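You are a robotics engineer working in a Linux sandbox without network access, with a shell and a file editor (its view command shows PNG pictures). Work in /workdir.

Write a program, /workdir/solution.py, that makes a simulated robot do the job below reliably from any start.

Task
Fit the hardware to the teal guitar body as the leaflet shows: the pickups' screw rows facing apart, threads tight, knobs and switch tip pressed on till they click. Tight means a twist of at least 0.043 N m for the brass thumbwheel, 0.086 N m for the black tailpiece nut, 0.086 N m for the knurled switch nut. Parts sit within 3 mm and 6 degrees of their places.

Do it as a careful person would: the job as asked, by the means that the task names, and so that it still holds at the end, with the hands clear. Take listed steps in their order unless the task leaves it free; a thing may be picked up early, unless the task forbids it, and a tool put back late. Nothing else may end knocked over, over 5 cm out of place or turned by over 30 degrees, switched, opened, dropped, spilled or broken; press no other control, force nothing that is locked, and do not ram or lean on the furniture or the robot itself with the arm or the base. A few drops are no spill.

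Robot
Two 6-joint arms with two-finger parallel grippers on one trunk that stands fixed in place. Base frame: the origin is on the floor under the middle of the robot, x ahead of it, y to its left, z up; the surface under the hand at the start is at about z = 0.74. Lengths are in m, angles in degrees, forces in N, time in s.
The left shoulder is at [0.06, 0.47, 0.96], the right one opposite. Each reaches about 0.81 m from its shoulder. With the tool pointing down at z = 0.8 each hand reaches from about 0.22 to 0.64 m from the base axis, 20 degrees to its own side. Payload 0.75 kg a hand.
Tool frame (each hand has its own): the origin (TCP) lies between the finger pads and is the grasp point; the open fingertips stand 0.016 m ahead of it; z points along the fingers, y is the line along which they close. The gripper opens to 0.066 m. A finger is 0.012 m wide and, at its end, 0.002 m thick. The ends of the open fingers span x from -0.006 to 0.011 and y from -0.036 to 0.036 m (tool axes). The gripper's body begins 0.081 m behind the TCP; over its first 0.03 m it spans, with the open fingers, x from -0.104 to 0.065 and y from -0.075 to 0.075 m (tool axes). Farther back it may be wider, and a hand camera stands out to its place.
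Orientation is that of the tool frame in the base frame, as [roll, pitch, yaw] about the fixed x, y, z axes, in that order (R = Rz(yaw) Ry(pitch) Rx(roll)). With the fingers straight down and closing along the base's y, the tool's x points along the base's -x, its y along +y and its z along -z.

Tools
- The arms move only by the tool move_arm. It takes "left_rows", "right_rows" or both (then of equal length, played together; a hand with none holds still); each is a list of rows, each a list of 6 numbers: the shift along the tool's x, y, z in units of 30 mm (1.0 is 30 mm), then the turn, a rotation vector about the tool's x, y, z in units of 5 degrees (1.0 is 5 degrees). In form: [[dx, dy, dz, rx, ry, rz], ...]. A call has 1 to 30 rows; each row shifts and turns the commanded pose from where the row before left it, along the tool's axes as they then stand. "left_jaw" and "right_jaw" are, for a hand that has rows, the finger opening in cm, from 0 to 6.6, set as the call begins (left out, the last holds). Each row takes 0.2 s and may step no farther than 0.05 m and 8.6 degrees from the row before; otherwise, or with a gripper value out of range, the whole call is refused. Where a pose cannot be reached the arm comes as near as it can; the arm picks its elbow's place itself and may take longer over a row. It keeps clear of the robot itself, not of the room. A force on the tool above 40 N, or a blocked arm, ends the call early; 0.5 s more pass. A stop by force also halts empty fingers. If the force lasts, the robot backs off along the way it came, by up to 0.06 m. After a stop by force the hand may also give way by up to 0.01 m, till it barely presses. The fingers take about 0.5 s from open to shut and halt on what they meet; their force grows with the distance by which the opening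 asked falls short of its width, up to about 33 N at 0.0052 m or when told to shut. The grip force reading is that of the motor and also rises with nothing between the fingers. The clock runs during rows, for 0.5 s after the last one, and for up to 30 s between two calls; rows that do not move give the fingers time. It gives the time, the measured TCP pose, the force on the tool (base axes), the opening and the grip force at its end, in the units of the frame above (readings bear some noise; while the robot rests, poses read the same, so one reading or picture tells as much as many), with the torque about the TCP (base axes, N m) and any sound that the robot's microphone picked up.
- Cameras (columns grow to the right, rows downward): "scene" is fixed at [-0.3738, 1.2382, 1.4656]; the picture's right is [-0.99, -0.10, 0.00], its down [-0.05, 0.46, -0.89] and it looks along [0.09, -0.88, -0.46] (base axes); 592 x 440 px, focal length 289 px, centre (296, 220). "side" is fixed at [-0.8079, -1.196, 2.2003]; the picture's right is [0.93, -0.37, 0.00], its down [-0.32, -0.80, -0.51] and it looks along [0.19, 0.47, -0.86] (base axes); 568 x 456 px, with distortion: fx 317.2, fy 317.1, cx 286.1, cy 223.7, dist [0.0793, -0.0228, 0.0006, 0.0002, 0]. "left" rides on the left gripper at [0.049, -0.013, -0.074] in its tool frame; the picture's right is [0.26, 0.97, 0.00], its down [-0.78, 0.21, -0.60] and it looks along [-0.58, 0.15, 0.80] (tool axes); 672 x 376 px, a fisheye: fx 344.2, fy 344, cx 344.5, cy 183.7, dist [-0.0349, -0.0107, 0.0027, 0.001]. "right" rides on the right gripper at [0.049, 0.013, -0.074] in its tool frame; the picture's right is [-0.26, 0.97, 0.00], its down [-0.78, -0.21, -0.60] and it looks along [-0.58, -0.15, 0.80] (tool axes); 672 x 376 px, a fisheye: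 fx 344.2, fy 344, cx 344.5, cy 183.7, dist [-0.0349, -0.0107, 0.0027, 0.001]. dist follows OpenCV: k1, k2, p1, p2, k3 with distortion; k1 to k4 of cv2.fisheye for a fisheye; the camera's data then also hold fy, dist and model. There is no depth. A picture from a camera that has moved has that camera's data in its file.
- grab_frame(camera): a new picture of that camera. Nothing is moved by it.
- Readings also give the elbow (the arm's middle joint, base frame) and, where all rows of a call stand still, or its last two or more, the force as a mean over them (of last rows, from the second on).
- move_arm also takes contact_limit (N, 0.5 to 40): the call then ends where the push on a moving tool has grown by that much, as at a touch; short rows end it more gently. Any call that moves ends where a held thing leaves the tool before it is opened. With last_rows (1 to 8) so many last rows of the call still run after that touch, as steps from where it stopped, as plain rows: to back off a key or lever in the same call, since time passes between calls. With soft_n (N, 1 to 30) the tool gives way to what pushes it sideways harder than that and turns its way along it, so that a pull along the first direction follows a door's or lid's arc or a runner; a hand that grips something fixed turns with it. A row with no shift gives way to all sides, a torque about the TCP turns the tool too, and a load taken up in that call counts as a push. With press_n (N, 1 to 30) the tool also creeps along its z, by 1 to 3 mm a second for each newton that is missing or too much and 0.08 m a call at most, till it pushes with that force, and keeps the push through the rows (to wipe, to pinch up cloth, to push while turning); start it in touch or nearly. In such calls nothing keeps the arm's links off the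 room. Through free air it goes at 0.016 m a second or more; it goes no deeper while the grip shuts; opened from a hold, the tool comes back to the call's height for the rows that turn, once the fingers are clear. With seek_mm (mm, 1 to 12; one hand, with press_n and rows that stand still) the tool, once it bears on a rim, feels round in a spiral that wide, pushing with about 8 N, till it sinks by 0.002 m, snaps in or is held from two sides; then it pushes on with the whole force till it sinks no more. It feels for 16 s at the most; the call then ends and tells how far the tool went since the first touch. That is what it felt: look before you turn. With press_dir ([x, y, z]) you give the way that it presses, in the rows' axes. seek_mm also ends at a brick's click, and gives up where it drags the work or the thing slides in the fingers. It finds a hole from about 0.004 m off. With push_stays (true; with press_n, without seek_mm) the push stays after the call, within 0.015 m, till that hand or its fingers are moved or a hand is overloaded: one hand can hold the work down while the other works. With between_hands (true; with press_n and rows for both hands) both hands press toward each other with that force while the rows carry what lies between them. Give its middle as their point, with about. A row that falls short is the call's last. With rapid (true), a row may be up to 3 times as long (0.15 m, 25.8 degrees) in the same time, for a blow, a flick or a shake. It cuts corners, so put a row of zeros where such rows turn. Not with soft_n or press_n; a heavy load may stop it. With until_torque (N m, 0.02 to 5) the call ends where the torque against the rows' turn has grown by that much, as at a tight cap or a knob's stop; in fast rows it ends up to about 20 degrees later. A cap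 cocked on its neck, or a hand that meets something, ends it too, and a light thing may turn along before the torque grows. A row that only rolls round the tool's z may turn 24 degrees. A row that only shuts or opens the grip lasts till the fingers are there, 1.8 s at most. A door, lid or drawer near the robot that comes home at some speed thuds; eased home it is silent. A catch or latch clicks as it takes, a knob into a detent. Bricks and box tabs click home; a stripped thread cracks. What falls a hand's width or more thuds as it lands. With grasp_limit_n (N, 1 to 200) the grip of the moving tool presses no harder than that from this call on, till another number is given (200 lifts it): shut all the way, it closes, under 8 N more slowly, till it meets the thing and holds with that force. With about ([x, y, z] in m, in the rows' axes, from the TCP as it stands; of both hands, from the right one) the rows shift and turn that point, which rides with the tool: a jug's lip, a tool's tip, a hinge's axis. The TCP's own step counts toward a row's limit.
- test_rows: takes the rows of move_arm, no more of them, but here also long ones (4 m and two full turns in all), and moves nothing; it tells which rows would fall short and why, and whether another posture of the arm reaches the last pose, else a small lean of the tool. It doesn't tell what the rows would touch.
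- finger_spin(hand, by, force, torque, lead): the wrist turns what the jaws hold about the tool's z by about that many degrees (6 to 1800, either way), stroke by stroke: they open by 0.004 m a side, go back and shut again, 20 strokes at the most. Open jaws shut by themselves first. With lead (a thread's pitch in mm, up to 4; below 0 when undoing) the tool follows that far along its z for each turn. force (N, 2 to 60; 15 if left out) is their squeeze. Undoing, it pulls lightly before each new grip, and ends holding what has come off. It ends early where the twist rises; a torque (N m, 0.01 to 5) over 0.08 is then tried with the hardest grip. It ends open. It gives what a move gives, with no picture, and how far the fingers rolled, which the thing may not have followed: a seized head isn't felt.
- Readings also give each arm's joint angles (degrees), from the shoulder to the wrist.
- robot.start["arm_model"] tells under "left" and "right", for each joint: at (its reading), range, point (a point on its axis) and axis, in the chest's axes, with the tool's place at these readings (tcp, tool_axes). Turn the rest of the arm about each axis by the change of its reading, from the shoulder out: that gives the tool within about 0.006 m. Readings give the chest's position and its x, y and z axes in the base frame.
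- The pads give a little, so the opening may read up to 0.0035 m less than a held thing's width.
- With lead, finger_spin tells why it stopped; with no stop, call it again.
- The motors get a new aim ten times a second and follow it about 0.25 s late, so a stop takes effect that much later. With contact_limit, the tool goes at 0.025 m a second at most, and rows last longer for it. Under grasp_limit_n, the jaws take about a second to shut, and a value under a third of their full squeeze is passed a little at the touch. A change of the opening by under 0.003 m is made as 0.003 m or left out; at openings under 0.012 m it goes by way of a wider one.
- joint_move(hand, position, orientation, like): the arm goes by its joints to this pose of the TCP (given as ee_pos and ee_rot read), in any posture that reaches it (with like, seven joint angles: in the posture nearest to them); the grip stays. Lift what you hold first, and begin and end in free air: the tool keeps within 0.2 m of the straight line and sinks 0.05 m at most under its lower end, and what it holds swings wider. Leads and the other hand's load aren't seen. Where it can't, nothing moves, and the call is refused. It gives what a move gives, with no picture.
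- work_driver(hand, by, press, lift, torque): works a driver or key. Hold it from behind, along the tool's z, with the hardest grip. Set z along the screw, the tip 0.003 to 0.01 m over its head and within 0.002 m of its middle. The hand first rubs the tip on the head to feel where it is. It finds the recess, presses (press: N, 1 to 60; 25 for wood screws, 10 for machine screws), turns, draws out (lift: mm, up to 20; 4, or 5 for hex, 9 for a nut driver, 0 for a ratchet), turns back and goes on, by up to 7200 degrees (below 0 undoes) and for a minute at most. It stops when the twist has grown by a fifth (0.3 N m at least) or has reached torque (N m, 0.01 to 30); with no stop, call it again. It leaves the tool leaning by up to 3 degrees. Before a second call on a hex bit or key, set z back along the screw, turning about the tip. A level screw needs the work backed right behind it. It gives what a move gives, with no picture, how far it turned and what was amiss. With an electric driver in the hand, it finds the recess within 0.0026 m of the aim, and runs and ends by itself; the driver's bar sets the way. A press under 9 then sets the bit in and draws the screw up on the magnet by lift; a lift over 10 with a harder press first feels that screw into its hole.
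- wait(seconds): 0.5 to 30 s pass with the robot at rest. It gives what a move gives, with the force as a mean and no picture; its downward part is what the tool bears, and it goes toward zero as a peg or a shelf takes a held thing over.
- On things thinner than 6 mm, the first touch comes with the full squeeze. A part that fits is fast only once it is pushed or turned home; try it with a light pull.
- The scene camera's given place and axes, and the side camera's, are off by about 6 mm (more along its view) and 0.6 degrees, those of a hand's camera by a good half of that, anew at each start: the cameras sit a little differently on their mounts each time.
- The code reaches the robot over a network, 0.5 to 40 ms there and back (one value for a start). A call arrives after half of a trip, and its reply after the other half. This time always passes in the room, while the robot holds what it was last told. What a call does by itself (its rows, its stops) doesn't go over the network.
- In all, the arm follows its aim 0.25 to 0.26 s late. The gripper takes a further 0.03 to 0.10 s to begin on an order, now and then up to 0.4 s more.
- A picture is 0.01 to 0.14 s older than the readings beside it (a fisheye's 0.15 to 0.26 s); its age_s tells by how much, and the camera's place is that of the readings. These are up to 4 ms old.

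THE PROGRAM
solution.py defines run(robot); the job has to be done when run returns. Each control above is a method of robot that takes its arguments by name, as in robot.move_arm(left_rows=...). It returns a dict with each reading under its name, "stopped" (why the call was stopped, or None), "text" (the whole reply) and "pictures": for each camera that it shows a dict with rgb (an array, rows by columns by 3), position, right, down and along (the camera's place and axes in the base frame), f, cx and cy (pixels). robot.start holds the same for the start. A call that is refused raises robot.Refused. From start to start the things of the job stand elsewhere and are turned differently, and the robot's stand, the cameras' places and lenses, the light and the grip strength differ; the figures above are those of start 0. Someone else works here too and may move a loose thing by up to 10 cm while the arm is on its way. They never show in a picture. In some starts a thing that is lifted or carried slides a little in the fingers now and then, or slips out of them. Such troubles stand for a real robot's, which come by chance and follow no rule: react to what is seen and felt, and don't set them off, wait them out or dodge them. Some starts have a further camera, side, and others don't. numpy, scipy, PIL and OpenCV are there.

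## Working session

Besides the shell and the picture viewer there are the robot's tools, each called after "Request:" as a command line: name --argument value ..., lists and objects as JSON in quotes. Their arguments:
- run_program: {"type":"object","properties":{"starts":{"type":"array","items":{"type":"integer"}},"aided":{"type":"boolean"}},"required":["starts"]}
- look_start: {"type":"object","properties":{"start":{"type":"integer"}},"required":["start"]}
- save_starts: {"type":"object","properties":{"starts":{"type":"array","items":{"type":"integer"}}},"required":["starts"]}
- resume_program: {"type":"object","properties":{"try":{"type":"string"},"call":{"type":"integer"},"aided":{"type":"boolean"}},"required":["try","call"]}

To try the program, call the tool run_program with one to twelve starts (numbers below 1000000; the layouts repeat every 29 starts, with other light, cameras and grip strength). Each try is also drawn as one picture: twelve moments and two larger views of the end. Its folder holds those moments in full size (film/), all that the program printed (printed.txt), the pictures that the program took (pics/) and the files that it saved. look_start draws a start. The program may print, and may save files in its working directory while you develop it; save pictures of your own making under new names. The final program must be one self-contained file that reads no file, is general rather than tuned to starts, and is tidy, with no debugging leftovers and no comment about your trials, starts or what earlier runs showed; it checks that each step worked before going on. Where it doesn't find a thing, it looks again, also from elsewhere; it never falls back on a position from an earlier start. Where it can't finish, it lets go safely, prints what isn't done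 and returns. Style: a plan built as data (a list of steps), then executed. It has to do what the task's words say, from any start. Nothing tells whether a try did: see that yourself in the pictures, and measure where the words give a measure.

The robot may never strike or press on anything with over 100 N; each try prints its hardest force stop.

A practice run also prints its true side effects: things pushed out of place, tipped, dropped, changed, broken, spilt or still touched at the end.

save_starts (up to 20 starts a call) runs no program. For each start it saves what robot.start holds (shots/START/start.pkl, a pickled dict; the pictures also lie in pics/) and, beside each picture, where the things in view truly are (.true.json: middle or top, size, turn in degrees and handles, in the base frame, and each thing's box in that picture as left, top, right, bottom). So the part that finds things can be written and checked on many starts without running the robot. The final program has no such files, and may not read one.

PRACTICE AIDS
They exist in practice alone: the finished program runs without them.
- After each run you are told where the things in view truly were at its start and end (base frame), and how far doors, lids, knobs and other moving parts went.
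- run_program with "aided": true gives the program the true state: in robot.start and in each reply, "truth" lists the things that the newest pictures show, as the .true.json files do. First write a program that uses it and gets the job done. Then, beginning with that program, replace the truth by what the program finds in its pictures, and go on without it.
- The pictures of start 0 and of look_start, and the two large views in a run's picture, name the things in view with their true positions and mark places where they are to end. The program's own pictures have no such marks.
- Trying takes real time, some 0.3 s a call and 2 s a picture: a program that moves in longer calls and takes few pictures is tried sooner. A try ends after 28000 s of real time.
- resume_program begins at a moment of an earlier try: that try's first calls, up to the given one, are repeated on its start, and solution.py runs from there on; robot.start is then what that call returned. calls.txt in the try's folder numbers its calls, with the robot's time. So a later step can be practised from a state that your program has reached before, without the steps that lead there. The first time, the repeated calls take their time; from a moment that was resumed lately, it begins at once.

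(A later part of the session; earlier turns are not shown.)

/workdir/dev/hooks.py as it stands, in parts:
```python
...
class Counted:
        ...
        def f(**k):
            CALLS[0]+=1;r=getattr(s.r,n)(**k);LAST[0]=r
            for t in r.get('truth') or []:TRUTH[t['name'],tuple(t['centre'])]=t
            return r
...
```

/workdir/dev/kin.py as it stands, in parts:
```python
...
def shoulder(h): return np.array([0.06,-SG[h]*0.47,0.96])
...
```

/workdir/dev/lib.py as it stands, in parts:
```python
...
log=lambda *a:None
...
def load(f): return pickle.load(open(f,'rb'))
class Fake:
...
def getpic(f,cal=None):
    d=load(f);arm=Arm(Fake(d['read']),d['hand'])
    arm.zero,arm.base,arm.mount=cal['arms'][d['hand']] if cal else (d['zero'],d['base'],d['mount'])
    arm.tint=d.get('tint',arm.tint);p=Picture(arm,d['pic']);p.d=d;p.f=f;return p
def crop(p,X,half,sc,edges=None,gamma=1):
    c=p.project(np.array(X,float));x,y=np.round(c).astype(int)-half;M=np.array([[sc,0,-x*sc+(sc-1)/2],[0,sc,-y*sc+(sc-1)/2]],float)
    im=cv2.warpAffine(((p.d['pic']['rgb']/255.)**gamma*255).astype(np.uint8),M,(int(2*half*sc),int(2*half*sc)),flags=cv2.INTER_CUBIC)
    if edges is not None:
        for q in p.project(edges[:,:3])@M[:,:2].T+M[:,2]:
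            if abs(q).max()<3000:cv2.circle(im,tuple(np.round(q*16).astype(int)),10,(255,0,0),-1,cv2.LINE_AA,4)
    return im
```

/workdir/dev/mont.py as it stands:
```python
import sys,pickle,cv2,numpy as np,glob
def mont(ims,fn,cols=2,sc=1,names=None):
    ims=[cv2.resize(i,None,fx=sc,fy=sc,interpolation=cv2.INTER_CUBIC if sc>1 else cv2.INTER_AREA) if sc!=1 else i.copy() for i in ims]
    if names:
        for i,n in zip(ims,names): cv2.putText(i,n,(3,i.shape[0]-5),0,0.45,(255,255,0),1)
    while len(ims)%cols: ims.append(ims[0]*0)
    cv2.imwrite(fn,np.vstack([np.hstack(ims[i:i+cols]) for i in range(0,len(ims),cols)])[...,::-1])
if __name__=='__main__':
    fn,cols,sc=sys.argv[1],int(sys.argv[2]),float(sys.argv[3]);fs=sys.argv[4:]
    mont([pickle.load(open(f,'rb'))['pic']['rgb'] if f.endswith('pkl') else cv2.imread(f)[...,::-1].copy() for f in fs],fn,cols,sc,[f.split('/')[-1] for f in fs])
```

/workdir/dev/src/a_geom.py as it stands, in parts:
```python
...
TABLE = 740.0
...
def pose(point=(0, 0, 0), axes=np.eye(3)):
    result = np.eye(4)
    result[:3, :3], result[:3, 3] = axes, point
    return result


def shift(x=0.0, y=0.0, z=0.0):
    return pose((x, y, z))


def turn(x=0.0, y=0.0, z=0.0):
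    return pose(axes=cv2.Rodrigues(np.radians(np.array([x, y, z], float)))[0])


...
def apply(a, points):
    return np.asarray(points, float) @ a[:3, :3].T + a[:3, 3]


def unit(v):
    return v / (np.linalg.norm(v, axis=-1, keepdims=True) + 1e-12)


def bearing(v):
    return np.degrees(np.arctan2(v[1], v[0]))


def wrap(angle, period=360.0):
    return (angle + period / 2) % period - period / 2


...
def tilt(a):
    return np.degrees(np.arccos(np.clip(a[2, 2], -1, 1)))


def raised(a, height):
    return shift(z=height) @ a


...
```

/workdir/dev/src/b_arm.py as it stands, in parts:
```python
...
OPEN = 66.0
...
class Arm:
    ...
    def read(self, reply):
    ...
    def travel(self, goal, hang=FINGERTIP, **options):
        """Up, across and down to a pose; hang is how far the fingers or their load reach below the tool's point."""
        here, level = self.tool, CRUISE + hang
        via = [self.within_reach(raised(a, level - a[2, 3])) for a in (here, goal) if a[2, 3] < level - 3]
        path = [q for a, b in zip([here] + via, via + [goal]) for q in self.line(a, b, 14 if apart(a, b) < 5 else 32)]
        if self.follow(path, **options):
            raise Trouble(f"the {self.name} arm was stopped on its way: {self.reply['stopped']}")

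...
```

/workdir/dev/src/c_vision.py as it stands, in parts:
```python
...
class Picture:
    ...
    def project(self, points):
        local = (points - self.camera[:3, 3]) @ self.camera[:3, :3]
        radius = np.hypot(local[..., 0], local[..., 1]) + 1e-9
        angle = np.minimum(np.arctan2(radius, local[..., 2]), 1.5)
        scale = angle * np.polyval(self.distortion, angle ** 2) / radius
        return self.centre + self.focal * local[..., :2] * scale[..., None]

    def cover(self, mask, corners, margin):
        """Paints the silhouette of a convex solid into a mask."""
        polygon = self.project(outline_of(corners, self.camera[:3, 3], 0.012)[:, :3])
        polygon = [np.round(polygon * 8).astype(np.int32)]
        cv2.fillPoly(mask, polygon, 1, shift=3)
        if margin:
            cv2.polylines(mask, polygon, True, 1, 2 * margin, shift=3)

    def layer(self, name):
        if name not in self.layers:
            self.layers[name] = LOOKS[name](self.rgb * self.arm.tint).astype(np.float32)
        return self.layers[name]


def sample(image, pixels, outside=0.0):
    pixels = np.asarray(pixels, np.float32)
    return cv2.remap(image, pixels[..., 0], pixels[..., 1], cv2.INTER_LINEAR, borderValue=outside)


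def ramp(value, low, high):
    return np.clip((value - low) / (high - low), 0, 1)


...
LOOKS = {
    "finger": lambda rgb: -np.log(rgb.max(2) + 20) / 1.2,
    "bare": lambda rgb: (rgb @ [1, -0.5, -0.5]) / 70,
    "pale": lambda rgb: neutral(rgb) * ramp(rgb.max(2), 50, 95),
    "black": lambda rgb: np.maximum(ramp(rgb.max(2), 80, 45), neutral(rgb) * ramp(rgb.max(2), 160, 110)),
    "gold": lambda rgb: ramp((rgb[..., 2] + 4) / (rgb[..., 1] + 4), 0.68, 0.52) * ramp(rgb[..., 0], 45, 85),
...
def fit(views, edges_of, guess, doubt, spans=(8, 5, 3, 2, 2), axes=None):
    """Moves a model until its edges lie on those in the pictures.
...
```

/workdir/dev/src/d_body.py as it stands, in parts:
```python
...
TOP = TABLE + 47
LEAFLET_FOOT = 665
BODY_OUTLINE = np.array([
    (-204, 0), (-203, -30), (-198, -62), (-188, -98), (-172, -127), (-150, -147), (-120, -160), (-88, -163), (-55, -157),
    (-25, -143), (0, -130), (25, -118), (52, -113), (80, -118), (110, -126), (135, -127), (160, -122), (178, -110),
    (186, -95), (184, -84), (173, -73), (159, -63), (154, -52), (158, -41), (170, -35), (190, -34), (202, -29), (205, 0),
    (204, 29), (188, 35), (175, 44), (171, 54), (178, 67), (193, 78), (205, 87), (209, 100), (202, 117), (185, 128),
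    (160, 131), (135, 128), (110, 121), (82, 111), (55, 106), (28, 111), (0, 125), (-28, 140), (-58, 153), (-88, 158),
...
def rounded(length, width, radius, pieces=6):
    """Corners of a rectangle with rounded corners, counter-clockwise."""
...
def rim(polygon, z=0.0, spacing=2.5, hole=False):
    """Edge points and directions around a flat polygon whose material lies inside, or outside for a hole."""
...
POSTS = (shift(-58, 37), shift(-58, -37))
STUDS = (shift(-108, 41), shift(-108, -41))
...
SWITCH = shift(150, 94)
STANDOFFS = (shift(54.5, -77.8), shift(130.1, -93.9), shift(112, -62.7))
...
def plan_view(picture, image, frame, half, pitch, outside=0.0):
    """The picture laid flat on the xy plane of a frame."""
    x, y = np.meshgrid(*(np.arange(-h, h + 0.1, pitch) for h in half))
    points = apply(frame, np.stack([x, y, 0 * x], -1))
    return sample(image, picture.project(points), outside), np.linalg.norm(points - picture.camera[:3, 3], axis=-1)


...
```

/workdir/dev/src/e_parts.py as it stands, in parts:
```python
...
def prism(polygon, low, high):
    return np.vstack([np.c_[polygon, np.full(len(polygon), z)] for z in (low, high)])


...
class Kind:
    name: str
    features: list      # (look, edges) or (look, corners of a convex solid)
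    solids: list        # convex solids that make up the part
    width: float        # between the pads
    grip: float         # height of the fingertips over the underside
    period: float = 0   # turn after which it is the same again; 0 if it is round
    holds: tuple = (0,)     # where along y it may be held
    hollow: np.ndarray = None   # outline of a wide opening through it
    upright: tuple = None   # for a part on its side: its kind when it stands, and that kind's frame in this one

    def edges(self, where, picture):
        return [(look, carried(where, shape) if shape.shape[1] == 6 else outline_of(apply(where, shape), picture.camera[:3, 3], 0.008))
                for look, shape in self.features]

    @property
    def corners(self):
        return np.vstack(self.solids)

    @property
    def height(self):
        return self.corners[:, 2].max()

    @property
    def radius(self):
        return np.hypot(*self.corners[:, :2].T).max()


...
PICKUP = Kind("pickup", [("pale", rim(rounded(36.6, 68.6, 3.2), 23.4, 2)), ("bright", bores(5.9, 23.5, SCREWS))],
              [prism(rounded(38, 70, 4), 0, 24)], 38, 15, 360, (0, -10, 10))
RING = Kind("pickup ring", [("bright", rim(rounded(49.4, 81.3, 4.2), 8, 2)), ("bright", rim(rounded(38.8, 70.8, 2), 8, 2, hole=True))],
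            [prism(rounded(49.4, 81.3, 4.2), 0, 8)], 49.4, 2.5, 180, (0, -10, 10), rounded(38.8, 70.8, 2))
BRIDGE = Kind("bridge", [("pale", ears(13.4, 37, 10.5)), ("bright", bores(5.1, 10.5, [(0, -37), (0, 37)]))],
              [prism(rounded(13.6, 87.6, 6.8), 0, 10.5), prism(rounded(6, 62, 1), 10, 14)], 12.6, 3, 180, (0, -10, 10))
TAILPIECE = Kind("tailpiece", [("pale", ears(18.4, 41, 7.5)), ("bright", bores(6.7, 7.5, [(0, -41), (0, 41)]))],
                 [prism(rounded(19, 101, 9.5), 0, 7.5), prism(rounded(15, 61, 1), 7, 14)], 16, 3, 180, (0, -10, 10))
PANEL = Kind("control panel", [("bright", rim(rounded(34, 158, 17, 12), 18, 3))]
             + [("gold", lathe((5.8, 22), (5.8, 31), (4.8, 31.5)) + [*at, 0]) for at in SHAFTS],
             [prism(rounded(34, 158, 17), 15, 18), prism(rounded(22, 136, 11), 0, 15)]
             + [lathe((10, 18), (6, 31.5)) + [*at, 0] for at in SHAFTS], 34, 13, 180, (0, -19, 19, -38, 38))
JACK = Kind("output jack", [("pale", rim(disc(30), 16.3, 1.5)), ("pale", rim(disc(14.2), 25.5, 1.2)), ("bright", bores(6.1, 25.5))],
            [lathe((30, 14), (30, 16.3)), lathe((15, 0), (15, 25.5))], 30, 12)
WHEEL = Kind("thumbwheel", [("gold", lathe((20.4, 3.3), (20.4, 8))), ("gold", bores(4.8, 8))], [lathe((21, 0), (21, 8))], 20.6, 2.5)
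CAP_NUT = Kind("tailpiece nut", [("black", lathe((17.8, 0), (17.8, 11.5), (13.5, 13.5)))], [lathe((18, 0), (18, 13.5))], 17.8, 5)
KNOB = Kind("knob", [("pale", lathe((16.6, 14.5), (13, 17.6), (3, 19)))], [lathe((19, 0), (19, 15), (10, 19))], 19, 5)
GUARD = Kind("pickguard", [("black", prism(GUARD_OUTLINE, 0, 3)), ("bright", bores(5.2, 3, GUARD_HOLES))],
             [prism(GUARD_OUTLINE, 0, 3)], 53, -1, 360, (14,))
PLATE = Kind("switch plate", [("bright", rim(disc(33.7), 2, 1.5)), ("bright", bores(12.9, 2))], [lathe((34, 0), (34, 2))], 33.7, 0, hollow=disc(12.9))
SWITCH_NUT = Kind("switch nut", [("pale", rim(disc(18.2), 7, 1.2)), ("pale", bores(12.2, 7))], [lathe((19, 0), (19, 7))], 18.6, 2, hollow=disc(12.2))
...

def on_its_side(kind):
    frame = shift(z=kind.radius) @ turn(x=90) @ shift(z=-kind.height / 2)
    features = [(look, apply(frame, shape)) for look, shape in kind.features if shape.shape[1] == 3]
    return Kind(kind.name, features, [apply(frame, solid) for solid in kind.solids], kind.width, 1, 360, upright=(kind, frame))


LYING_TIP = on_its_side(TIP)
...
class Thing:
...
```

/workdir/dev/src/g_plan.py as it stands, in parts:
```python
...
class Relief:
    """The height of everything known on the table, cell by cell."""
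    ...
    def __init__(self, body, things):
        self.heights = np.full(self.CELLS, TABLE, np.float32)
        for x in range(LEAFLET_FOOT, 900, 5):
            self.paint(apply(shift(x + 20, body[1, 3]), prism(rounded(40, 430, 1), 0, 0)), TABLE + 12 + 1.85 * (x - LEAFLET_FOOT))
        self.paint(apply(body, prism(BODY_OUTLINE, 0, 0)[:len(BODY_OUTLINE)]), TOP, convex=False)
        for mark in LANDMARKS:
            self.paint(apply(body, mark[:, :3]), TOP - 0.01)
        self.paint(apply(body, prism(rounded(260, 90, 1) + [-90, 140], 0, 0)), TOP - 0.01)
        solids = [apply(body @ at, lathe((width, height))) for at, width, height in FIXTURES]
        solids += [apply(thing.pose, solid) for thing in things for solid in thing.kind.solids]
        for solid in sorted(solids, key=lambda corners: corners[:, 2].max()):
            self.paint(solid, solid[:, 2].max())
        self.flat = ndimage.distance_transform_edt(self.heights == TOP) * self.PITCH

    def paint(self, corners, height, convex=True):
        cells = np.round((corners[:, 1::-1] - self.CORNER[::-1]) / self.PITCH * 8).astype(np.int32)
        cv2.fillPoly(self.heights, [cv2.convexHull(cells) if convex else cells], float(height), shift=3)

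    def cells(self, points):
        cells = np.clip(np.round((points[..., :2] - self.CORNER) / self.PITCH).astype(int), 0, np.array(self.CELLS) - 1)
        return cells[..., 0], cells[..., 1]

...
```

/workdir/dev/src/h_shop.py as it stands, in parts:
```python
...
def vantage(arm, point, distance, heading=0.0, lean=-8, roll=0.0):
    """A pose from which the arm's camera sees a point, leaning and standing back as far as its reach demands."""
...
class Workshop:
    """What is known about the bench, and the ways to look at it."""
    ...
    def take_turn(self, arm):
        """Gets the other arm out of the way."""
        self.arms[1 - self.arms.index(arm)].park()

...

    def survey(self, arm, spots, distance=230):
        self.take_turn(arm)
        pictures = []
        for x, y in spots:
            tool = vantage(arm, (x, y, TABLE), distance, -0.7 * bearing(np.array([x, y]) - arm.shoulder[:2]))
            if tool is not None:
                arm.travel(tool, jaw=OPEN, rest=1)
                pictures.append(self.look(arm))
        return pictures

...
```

View /workdir/pics/a.png

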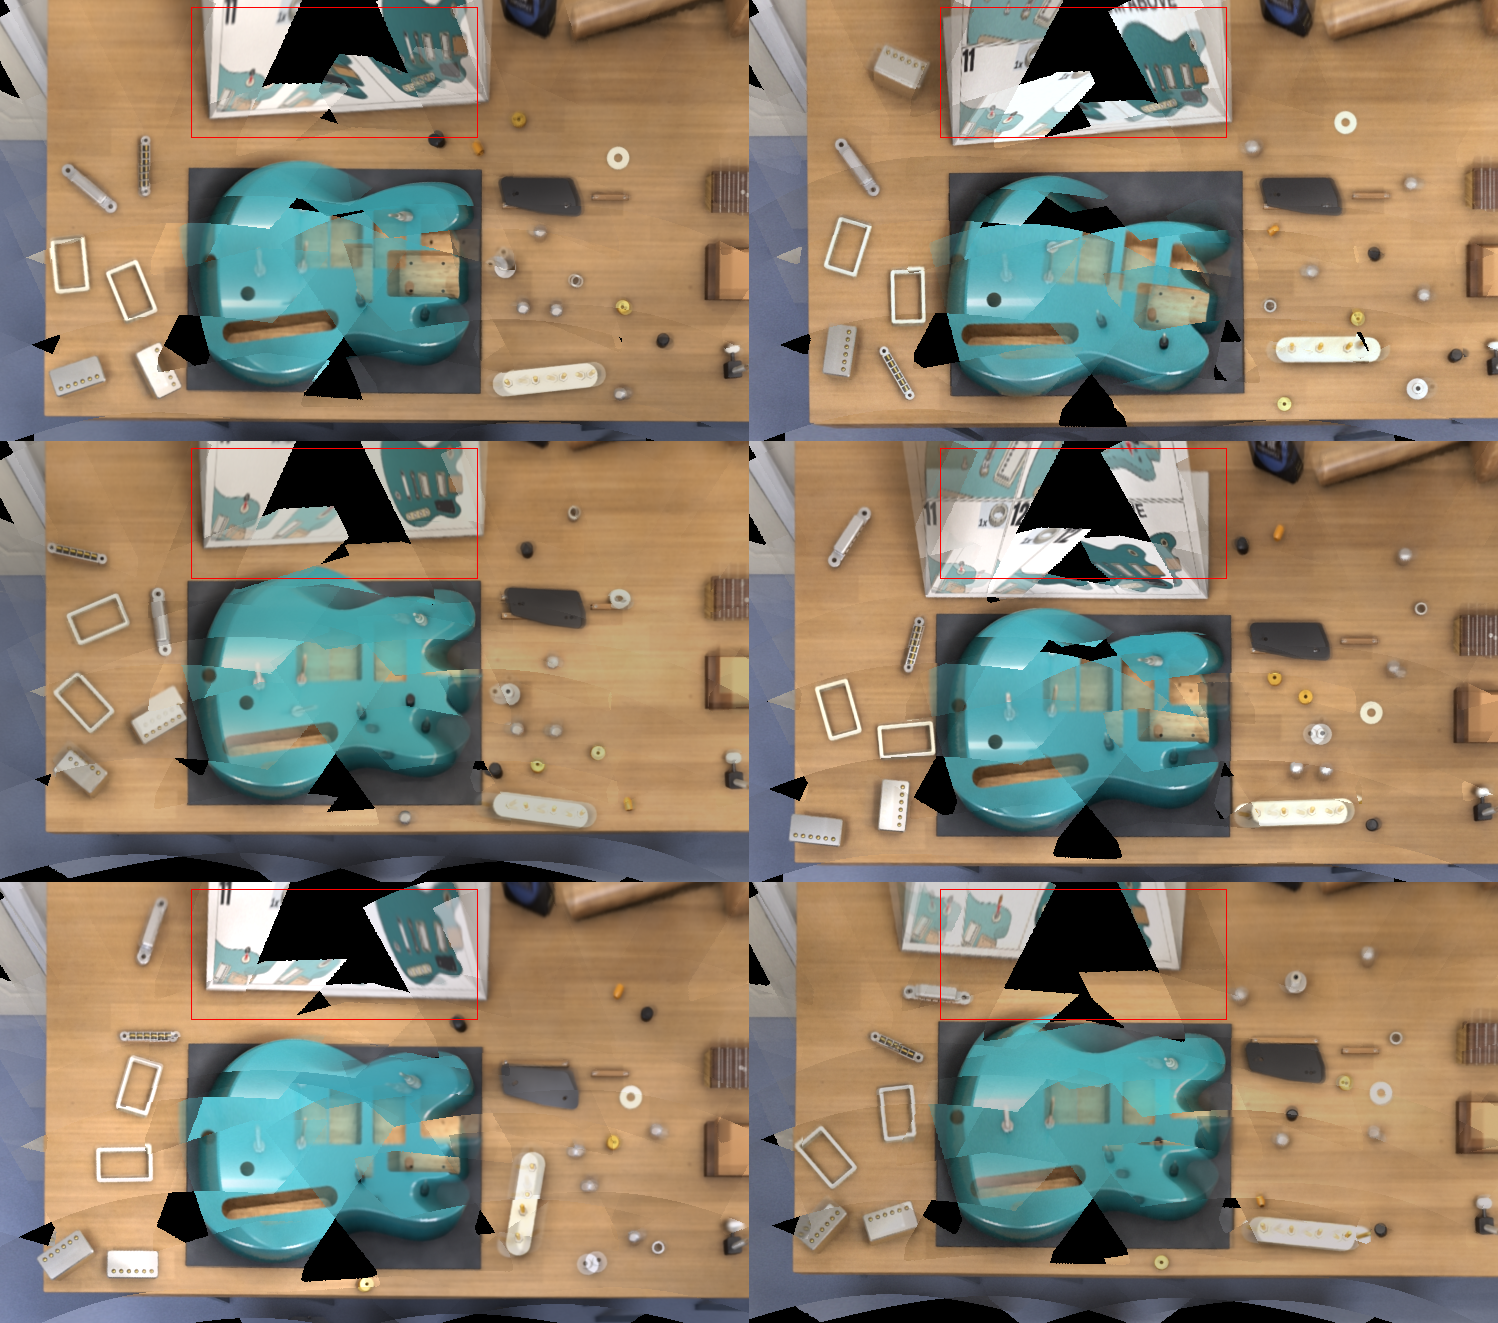

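```bash
cd /workdir; python3 - <<'E'
p='dev/src/c_vision.py';s=open(p).read()
s=s.replace('''            self.layers[name] = LOOKS[name](self.rgb * self.arm.tint).astype(np.float32)
''','''            self.layers[name] = LOOKS[name](self.rgb * self.arm.tint).astype(np.float32)
            if name == "gold":
                glare = ramp(self.rgb[..., :2].min(2), 225, 245) * ramp(self.rgb[..., 2] / (self.rgb[..., 1] + 1), 0.92, 0.82)
                self.layers[name] = np.maximum(self.layers[name], glare)
''')
s=s.replace('''    def layer(self, name):''','''    def screened(self, solids, margin=2):
        """The mask of hidden pixels, with some convex solids added."""
        mask = self.hidden.copy()
        for corners in solids:
            if (unit(corners - self.camera[:3, 3]) @ self.camera[:3, 2]).max() > 0.5:
                self.cover(mask, corners, margin)
        return mask

    def layer(self, name):''')
open(p,'w').write(s)
p='dev/src/d_body.py';s=open(p).read()
s=s.replace("LEAFLET_FOOT = 665\n","")
open(p,'w').write(s)
p='dev/src/e_parts.py';s=open(p).read()
s=s.replace('''

def on_its_side''','''LEAFLET = Kind("leaflet", [("pale", rim(rounded(14, 422, 1) + [7, 0]))],
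               [prism(rounded(200 - x, 428, 1, 1) + [96 + x / 2, 0], 0, 16 + 1.85 * x) for x in range(0, 150, 10)], 14, 0, 360)


def on_its_side''')
s=s.replace('''    @property
    def top(self):
        return apply(self.pose, self.kind.corners)[:, 2].max()
''','''    @property
    def solids(self):
        return [apply(self.pose, solid) for solid in self.kind.solids]
''')
open(p,'w').write(s)
p='dev/src/g_plan.py';s=open(p).read()
s=s.replace('''        for x in range(LEAFLET_FOOT, 900, 5):
            self.paint(apply(shift(x + 20, body[1, 3]), prism(rounded(40, 430, 1), 0, 0)), TABLE + 12 + 1.85 * (x - LEAFLET_FOOT))
''','')
s=s.replace("solids += [apply(thing.pose, solid) for thing in things for solid in thing.kind.solids]","solids += [solid for thing in things for solid in thing.solids]")
open(p,'w').write(s)
E
cat > dev/src/f_search.py <<'E'
# ---------------------------------------------------------------- finding parts

def mosaic(views, look, frame, half, pitch):
    """A plan of the xy plane of a frame, from the pictures that see each spot best."""
    total, weights = 0.0, 1e-9
    for picture, hidden in views:
        flat, distance = plan_view(picture, np.dstack([picture.layer(look), 1 - hidden.astype(np.float32)]), frame, half, pitch)
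        weight = (flat[..., 1] > 0.99) * ((picture.camera[2, 3] - frame[2, 3]) / distance) ** 4 * (200 / distance) ** 2 * (distance < 420)
        total, weights = total + weight * flat[..., 0], weights + weight
    return (total / weights).astype(np.float32)


def stencils(kind, angles, pitch):
    """For each turn of a part, weights that add up its face and take away its surroundings."""
    outline = kind.features[0][1][:, :2]
    size = 2 * int((np.hypot(*outline.T).max() + 8) / pitch) + 1

    def depth_in(polygon):
        fine = np.zeros((3 * size, 3 * size), np.uint8)
        cv2.fillPoly(fine, [cv2.convexHull(np.round(3 * (polygon / pitch + size // 2) + 1).astype(np.int32))], 1)
        return (ndimage.distance_transform_edt(fine) - ndimage.distance_transform_edt(1 - fine)) * pitch / 3

    depth = depth_in(outline)
    face, band = depth > 0, (depth < -2) & (depth > -6)
    band = band / band.sum()
    if kind.hollow is not None:
        depth = depth_in(kind.hollow)
        face, band = face & (depth < 0), 0.6 * band + 0.4 * (depth > 1.5) / (depth > 1.5).sum()
    fine, middle = (9 * (face / face.sum() - band)).astype(np.float32), (1.5 * size - 0.5,) * 2
    return [cv2.resize(cv2.warpAffine(fine, cv2.getRotationMatrix2D(middle, -angle, 1), fine.shape), (size, size),
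                       interpolation=cv2.INTER_AREA) for angle in angles]


def likely_places(views, kind, centre, half, free=None, angles=None, count=6):
    """Where on a level surface, within half of centre, the pictures look most like a part: (score, pose), best first."""
    look, shape = kind.features[0]
    pitch = np.clip(kind.radius / 16, 1.5, 3)
    frame = shift(*centre) @ shift(z=(shape[:, 2].min() + shape[:, 2].max()) / 2)
    wide = np.ceil((np.array(half) + min(kind.radius, 90) + 8) / pitch) * pitch
    plan = mosaic(views, "pale" if look == "bright" else look, frame, wide, pitch)
    if angles is None:
        angles = np.linspace(0, kind.period, int(kind.period * max(kind.radius, 20) / 320), endpoint=False) if kind.period else [0]
    scores = np.array([cv2.filter2D(plan, -1, stencil, borderType=cv2.BORDER_CONSTANT) for stencil in stencils(kind, angles, pitch)])
    spots = np.indices(plan.shape).transpose(1, 2, 0)[..., ::-1] * pitch - wide
    best, found = scores.max(0) * (abs(spots) <= half).all(-1), []
    if free:
        best *= free(spots + centre[:2])
    for _ in range(count):
        _, score, _, (column, row) = cv2.minMaxLoc(best)
        if score < 0.25:
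            break
        found.append((score, shift(*centre) @ shift(*spots[row, column]) @ turn(z=angles[scores[:, row, column].argmax()])))
        cv2.circle(best, (column, row), int(kind.width / pitch), 0, -1)
    return found


def best_view(views, kind, place):
    """The picture that shows most of a part, and largest."""
    def merit(view):
        picture, hidden = view
        clear = 1 - sample(hidden, picture.project(apply(place, kind.corners))[None], 1).mean()
        way = picture.camera[:3, 3] - place[:3, 3]
        return clear ** 3 * way[2] / (way @ way)
    return max(views, key=merit)


def fit_lying(view, kind, guess, spans=(8, 5, 3, 2)):
    """Fits a part that lies about: either way round if its ends differ, and aslant if it will not fit level."""
    guesses = [guess, guess @ turn(z=180)] if kind.period == 360 else [guess]
    spin = 6 if kind.period else 0.1
    best = max((fit([view], kind.edges, start, (5, 5, 1, 0.3, 0.3, spin), spans, np.eye(4)) for start in guesses), key=lambda f: f.matched)
    if kind.height < 4 and best.quality < 0.85:
        for angle in range(0, 360, 60):
            start = raised(best.pose, 5) @ turn(z=angle) @ turn(x=14) @ turn(z=-angle)
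            slanted = fit([view], kind.edges, start, (5, 5, 3, 10, 10, spin), (12, 8, 5, 3, 2, 2), np.eye(4))
            if slanted.quality > best.quality + 0.08:
                best = slanted
    return best
E
python3 - <<'E'
p='/workdir/dev/src/h_shop.py';s=open(p).read()
i=s.index('    def survey(self')
s=s[:i]+'''    def survey(self, arm, spots, distance=230, aside=0):
        """Pictures of some spots on the table."""
        self.take_turn(arm)
        pictures = []
        for x, y in spots:
            tool = vantage(arm, (x, y, TABLE), distance, aside - 0.7 * bearing(np.array([x, y]) - arm.shoulder[:2]))
            if tool is not None:
                arm.travel(tool, jaw=OPEN, rest=1)
                pictures.append(self.look(arm))
        return pictures

    def survey_bench(self, aside=0):
        x, y = self.body[:2, 3]
        left = [(x - 190, y + 70), (310, y + 210), (300, y + 340), (450, y + 320), (590, y + 320), (710, y + 310), (650, y + 190)]
        right = [(x - 190, y - 90), (300, y - 280), (310, y - 460), (460, y - 460), (610, y - 460), (710, y - 420),
                 (710, y - 300), (650, y - 190), (580, y - 310), (450, y - 310)]
        return self.survey(self.arms[1], right, aside=aside) + self.survey(self.arms[0], left, aside=aside)

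    def relief(self, without=None):
        return Relief(self.body, [thing for thing in self.things if thing is not without and thing.held is None])

    def search(self, pictures, kind, centre, half, level=TABLE, without=None):
        """Parts of a kind, other than the known ones, that the pictures show on the table or on the body: (merit, thing), best first."""
        relief = self.relief(without)
        screens = [solid for thing in self.things if thing.kind is LEAFLET for solid in thing.solids]
        if level == TABLE:
            screens.append(apply(self.body, prism(BODY_OUTLINE, -40, 0)))
        views = [(picture, picture.screened(screens)) for picture in pictures]

        def free(spots):
            return (abs(relief.heights[relief.cells(spots)] - level) < 1) & (spots[..., 1] > self.body[1, 3] - 575)

        found = []
        for score, place in likely_places(views, kind, np.r_[centre[:2], level + (RAILS if kind is GUARD and level == TABLE else 0)], half, free):
            fitted = fit_lying(best_view(views, kind, place), kind, place)
            found.append((score * fitted.quality, Thing(kind, fitted.pose, aboard=level == TOP)))
        return sorted(found, key=lambda entry: -entry[0])

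    def take_stock(self, kinds, pictures):
        """Finds a part for each entry of kinds, the largest first; returns those that it did not find."""
        middle, missing = np.array([520, self.body[1, 3] - 60]), []
        if not any(thing.kind is LEAFLET for thing in self.things):
            views = [(picture, picture.hidden) for picture in pictures]
            places = likely_places(views, LEAFLET, np.array([700, self.body[1, 3], TABLE]), (90, 220), angles=np.arange(-10, 10.1, 1))
            self.things.append(Thing(LEAFLET, places[0][1] if places else self.body @ shift(0, 185, TABLE - TOP) @ turn(z=90)))
        for kind in sorted(dict.fromkeys(kinds), key=lambda kind: -kind.radius):
            found = self.search(pictures, kind, middle, (290, 520))
            log(kind.name, *['%.2f' % m for m, _ in found])  # dev
            found = [thing for merit, thing in found if merit > 0.33][:kinds.count(kind)]
            self.things += found
            missing += [kind] * (kinds.count(kind) - len(found))
        return missing
'''
s=s.replace('''SIGHT =''','''RAILS = 8.0     # the pickguard lies on two strips of wood
SIGHT =''')
open(p,'w').write(s)
E
cat > dev/w2.py <<'E'
from lib import *
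import lib,time
def survey(run):
    cal=load(run+'/cal.pkl');F=sorted(glob.glob(run+'/[0-9]*.pkl'))[cal['first']:]
    return cal['body'],[getpic(f) for f in F],load(run+'/truth.pkl')
NAMES={PICKUP:'pickup',RING:'ring',BRIDGE:'bridge',TAILPIECE:'chrome tailpiece',PANEL:'panel',GUARD:'pickguard',JACK:'jack',PLATE:'plate',KNOB:'knob',WHEEL:'thumbwheel',CAP_NUT:'tailpiece nut',SWITCH_NUT:'switch nut',LYING_TIP:'tip'}
KINDS=list(NAMES)+[PICKUP,RING,KNOB,KNOB,KNOB,WHEEL,CAP_NUT]
def stock(run):
    B,P,TR=survey(run);s=Workshop(Fake(P[0].d['read']));s.body=B;o=[];lib.log=lambda *a:o.append(a[0][-6:]+' '+' '.join(x[1:] for x in a[1:]))
    m=s.take_stock(KINDS,P);return s,P,TR,m,o
if __name__=='__main__':
  for run in sys.argv[1:]:
    t0=time.time();s,P,TR,m,o=stock(run);print(run,'%.0fs'%(time.time()-t0),[k.name for k in m],' | '.join(o));e=[]
    for t in s.things[1:]:
        tr=[(np.hypot(*(t.pose[:2,3]-np.array(c[:2])*1000)),v) for (n,c),v in TR.items() if n.endswith(NAMES[t.kind])];d,v=min(tr+[(99,None)],key=lambda x:x[0])
        p,h=best_view([(p,p.hidden) for p in P],t.kind,t.pose);f=fit([(p,h)],t.kind.edges,t.pose,(5,5,8,.3,.3,3),(5,3,2,2))
        e.append('%s %.0f'%(t.kind.name[-4:],d)+(' y%.0f'%wrap(bearing(t.pose[:2,0])-v['yaw'],360 if t.kind.period==360 else 180) if v and t.kind.period==360 else '')+(' T%.0f'%tilt(t.pose) if tilt(t.pose)>2 else '')+(' z%.1f'%(f.pose[2,3]-740) if t.kind in(RING,PANEL,TAILPIECE,PLATE,BRIDGE) else ''))
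    print('   ',s.things[0].pose[:2,3].round(),', '.join(e));pickle.dump((s.body,[(NAMES.get(t.kind),t.pose) for t in s.things]),open(run+'/stock.pkl','wb'))
E
python3 dev/w2.py runs/017_start{0,9,14,18} > /tmp/a.txt & python3 dev/w2.py runs/017_start{19,24,26,27}; wait; cat /tmp/a.txt
```

```text
runs/017_start19 24s ['bridge']  panel .82 .35 .30 .14 .12 .00 | kguard .84 .35 .28 .26 .24 .20 | lpiece .86 .62 .17 .04 .03 .01 | p ring .84 .84 .05 .03 | bridge .13 .05 .02 .02 .02 .02 | pickup .77 .71 .06 .06 .00 .00 |  plate .45 .19 .08 | t jack .66 .10 .08 .05 .04 .00 | bwheel .74 .57 .17 | ch tip .87 .18 .18 .14 .09 | knob .82 .68 .58 .57 .26 .10 | ch nut .62 .10 .08 .07 .07 .01 | ce nut .79 .79 .14 .11 .07 .03
    [721. -33.] anel 5 z2.6, uard 3 y-90, iece 7 z1.0, ring 5 z1.5, ring 6 z0.9, ckup 8 y-1, ckup 5 y0, late 6 T18 z7.2, jack 5, heel 5, heel 5,  tip 4 y89, knob 4, knob 4, knob 4, knob 4,  nut 4,  nut 4,  nut 3
runs/017_start24 23s []  panel .84 .36 .36 .12 .08 .04 | kguard .84 .41 .39 .32 .29 .20 | lpiece .86 .16 .14 .12 .05 .04 | p ring .83 .80 .08 .07 .06 .04 | bridge .69 .17 .17 .13 .10 .09 | pickup .82 .53 .11 .06 .05 .01 |  plate .95 .19 | t jack .62 .14 .09 .08 .07 .07 | bwheel .92 .91 .15 | ch tip .83 .44 .32 | knob .84 .74 .66 .60 .23 .18 | ch nut .79 .03 | ce nut .85 .73 .21 .20 .18 .16
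    [637.  54.] anel 4 z-0.2, uard 5 y-90, iece 3 z-0.4, ring 2 z1.0, ring 3 z1.5, idge 4 z-0.0, ckup 2 y0, ckup 3 y-1, late 5 z-0.4, jack 5, heel 6, heel 6,  tip 6 y90, knob 3, knob 3, knob 3, knob 5,  nut 5,  nut 4,  nut 6
runs/017_start26 22s []  panel .87 .36 .35 .13 .06 .02 | kguard .75 .45 .35 .30 .12 .04 | lpiece .80 .18 .14 .14 .11 .07 | p ring .84 .82 .09 .04 | bridge .59 .15 .12 .08 .08 .06 | pickup .64 .60 .12 .11 .08 .05 |  plate .88 .08 | t jack .56 .10 .09 .08 .07 .06 | bwheel .75 .68 .10 | ch tip .86 .12 .08 | knob .84 .78 .71 .63 .35 .17 | ch nut .78 .08 .06 .05 | ce nut .74 .61 .19 .17 .08 .00
    [703. 107.] anel 9 z0.7, uard 13 y-90 T14, iece 16 z1.0, ring 15 z1.7, ring 15 z1.1, idge 14 z1.1, ckup 16 y-0, ckup 15 y-0, late 9 z-1.4, jack 8, heel 11, heel 7,  tip 9 y91, knob 9, knob 9, knob 9, knob 8,  nut 99,  nut 10,  nut 11
runs/017_start27 23s []  panel .85 .35 .29 .21 .01 .00 | kguard .73 .30 .30 .24 .20 .20 | lpiece .48 .04 .02 .02 .01 .01 | p ring .78 .77 .05 .03 | bridge .49 .09 .03 .01 .00 .00 | pickup .76 .52 .14 .11 .06 .00 |  plate .77 .28 .18 .12 .11 | t jack .63 .10 .08 .06 .06 .03 | bwheel .65 .62 .18 .09 | ch tip .75 .33 .13 .13 .12 .07 | knob .77 .73 .68 .66 .24 .21 | ch nut .85 .07 .07 .07 .06 .05 | ce nut .84 .78 .12 .12 .07 .00
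    [646. -32.] anel 10 z0.9, uard 9 y-90, iece 5 z1.1, ring 6 z2.3, ring 6 z2.2, idge 6 z0.7, ckup 8 y0, ckup 5 y-1, late 12 z7.2, jack 9, heel 12, heel 10,  tip 99, knob 9, knob 10, knob 8, knob 9,  nut 10,  nut 10,  nut 10
runs/017_start0 25s []  panel .85 .27 .27 .07 .06 .04 | kguard .73 .40 .37 .35 .28 .12 | lpiece .85 .15 .15 .13 .07 .06 | p ring .81 .77 .04 | bridge .60 .17 .13 .09 .09 .08 | pickup .73 .68 .11 .05 .05 .00 |  plate .90 .23 | t jack .61 .07 .06 .06 .06 .03 | bwheel .80 .49 .17 | ch tip .51 | knob .74 .69 .64 .60 .34 .22 | ch nut .72 .10 .09 .03 | ce nut .74 .70 .24 .14 .12 .10
    [658.  28.] anel 2 z-0.4, uard 2 y-89, iece 5 z-0.1, ring 5 z1.7, ring 3 z1.3, idge 4 z-0.5, ckup 4 y1, ckup 6 y0, late 3 z-0.5, jack 3, heel 3, heel 3,  tip 4 y-88, knob 2, knob 4, knob 5, knob 0,  nut 2,  nut 5,  nut 1
runs/017_start9 22s []  panel .85 .35 .31 .11 .11 .05 | kguard .79 .41 .38 .36 .30 .20 | lpiece .84 .13 .09 .09 .08 .07 | p ring .82 .79 .05 | bridge .66 .16 .14 .09 .09 .06 | pickup .77 .70 .06 .06 .05 .01 |  plate .92 .13 .11 | t jack .70 .10 .10 .08 .05 .05 | bwheel .86 .83 .16 | ch tip .87 .31 .29 .13 | knob .74 .71 .62 .61 .18 .08 | ch nut .77 | ce nut .80 .79 .25 .13 .10 .06
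    [706.   7.] anel 2 z0.2, uard 6 y-90, iece 7 z-0.5, ring 7 z2.5, ring 6 z2.4, idge 6 z-0.5, ckup 7 y-1, ckup 6 y-1, late 4 z-0.5, jack 2, heel 3, heel 4,  tip 4 y89, knob 1, knob 3, knob 4, knob 2,  nut 3,  nut 4,  nut 3
runs/017_start14 23s []  panel .88 .34 .33 .22 .01 .00 | kguard .82 .36 .30 .22 .15 .03 | lpiece .81 .17 .12 .12 .09 .05 | p ring .83 .82 .09 | bridge .67 .21 .17 .11 .09 .08 | pickup .79 .72 .16 .09 .09 .01 |  plate .94 .34 .15 .05 | t jack .63 .08 .07 .06 .06 .04 | bwheel .69 .54 .15 | ch tip .88 .11 .10 | knob .74 .70 .67 .66 .38 .32 | ch nut .81 .11 .09 .05 | ce nut .79 .72 .11 .11 .06 .00
    [673.  38.] anel 2 z2.2, uard 2 y-90, iece 6 z-1.2, ring 5 z1.7, ring 5 z1.0, idge 4 z-1.4, ckup 8 y1, ckup 6 y1, late 6 z0.7, jack 2, heel 2, heel 3,  tip 3 y92, knob 5, knob 3, knob 6, knob 6,  nut 2,  nut 3,  nut 5
runs/017_start18 23s []  panel .87 .34 .29 .16 .15 .07 | kguard .78 .41 .33 .30 .24 .13 | lpiece .84 .16 .11 .10 .09 .07 | p ring .68 .64 .05 | bridge .46 .17 .13 .10 .09 .05 | pickup .69 .61 .22 .15 .09 .05 |  plate .57 .24 .01 | t jack .63 .09 .07 .06 .05 .04 | bwheel .91 .77 .11 | ch tip .89 .26 .10 | knob .73 .72 .62 .55 .29 .18 | ch nut .81 .09 .05 | ce nut .85 .79 .25 .16 .16 .08
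    [685.  31.] anel 5 z-0.1, uard 4 y-90, iece 6 z1.3, ring 8 z2.3, ring 7 z2.6, idge 7 z3.4, ckup 11 y1, ckup 8 y0, late 6 T24 z3.2, jack 6, heel 6, heel 7,  tip 8 y91, knob 6, knob 4, knob 6, knob 6,  nut 99,  nut 5,  nut 5
```

```bash
cd /workdir; cat > dev/w5.py <<'E'
from w2 import *
ims=[]
for run,k,X in (('runs/017_start19',BRIDGE,(696,366,740)),('runs/017_start27',PLATE,(553,-465,740))):
    B,P,TR=survey(run);V=[(p,p.hidden) for p in P]
    c=likely_places(V,k,np.array(X,float),(30,30));print([(round(s,2),T[:2,3],bearing(T[:2,0])) for s,T in c])
    for i in range(3):
        v=best_view(V,k,c[0][1]);V=[x for x in V if x is not v];f=fit_lying(v,k,c[0][1]);print(f.quality,f.pose[:3,3])
        ims.append(crop(v[0],X,60,3,np.vstack([e for l,e in k.edges(f.pose,v[0])])))
mont(ims,'pics/a.png',3)
E
python3 dev/w5.py
```

```text
[(0.42, array([696.  , 363.26]), np.float64(165.0)), (0.31, array([693.26, 352.31]), np.float64(165.0)), (0.3, array([690.52, 341.36]), np.float64(165.0)), (0.26, array([701.48, 387.9 ]), np.float64(165.0))]
0.9027777777777778 [695.79 365.85 740.56]
0.9629629629629629 [696.65 365.18 740.61]
0.875 [694.93 365.79 739.88]
[(0.85, array([ 554.5, -469.5]), np.float64(0.0))]
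0.9223300970873787 [ 552.13 -468.74  742.02]
0.9805825242718447 [ 554.64 -469.02  740.87]
1.0 [ 553.25 -468.35  741.4 ]
```

View /workdir/pics/a.png

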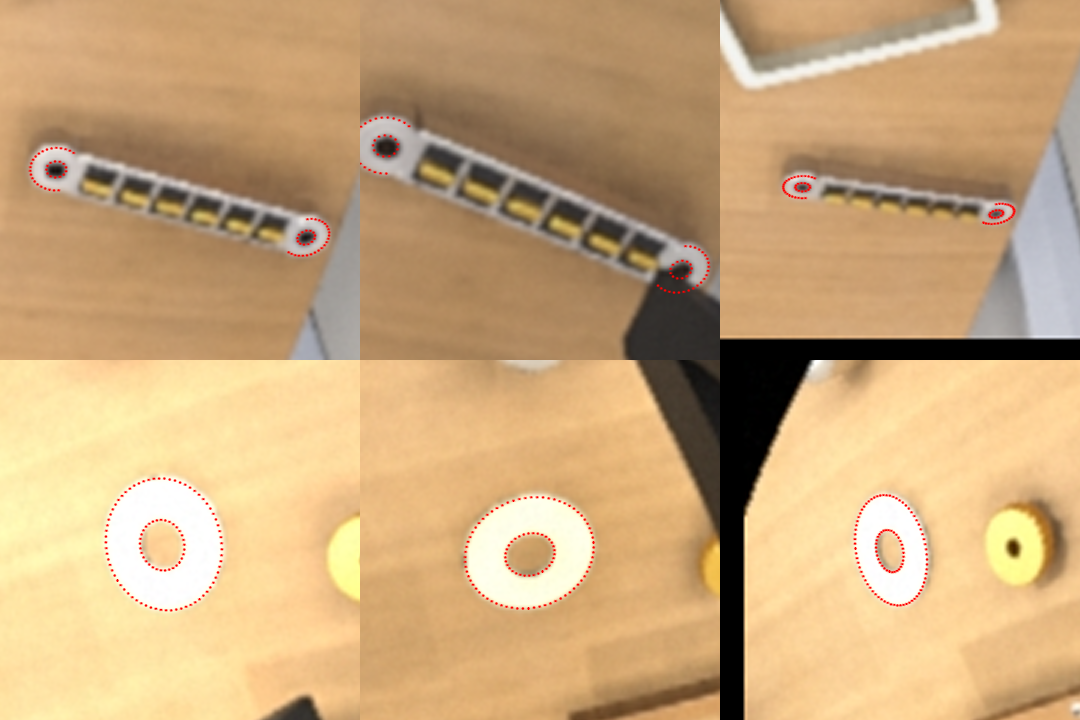

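```bash
cd /workdir; cat > dev/w6.py <<'E'
from lib import *
cal=load('runs/010_start0/cal.pkl');B=cal['body'];ims=[]
for pat,at,z in(('08[345]r_switch',SWITCH,10),('08[678]r_stand',STANDOFFS[1],6),('04[789]l_post',POSTS[0],10),('04[456]l_stud',STUDS[0],8)):
    for f in sorted(glob.glob('runs/010_start0/'+pat+'.pkl')):
        p=getpic(f,cal);b=fit([(p,p.hidden)],body_edges,B,(3,3,3,1,1,1)).pose
        ims.append(crop(p,apply(b@at,[0,0,z]),50,3.5,None,.8))
mont(ims,'pics/a.png',3)
E
python3 dev/w6.py
```

```text
(no output)
```

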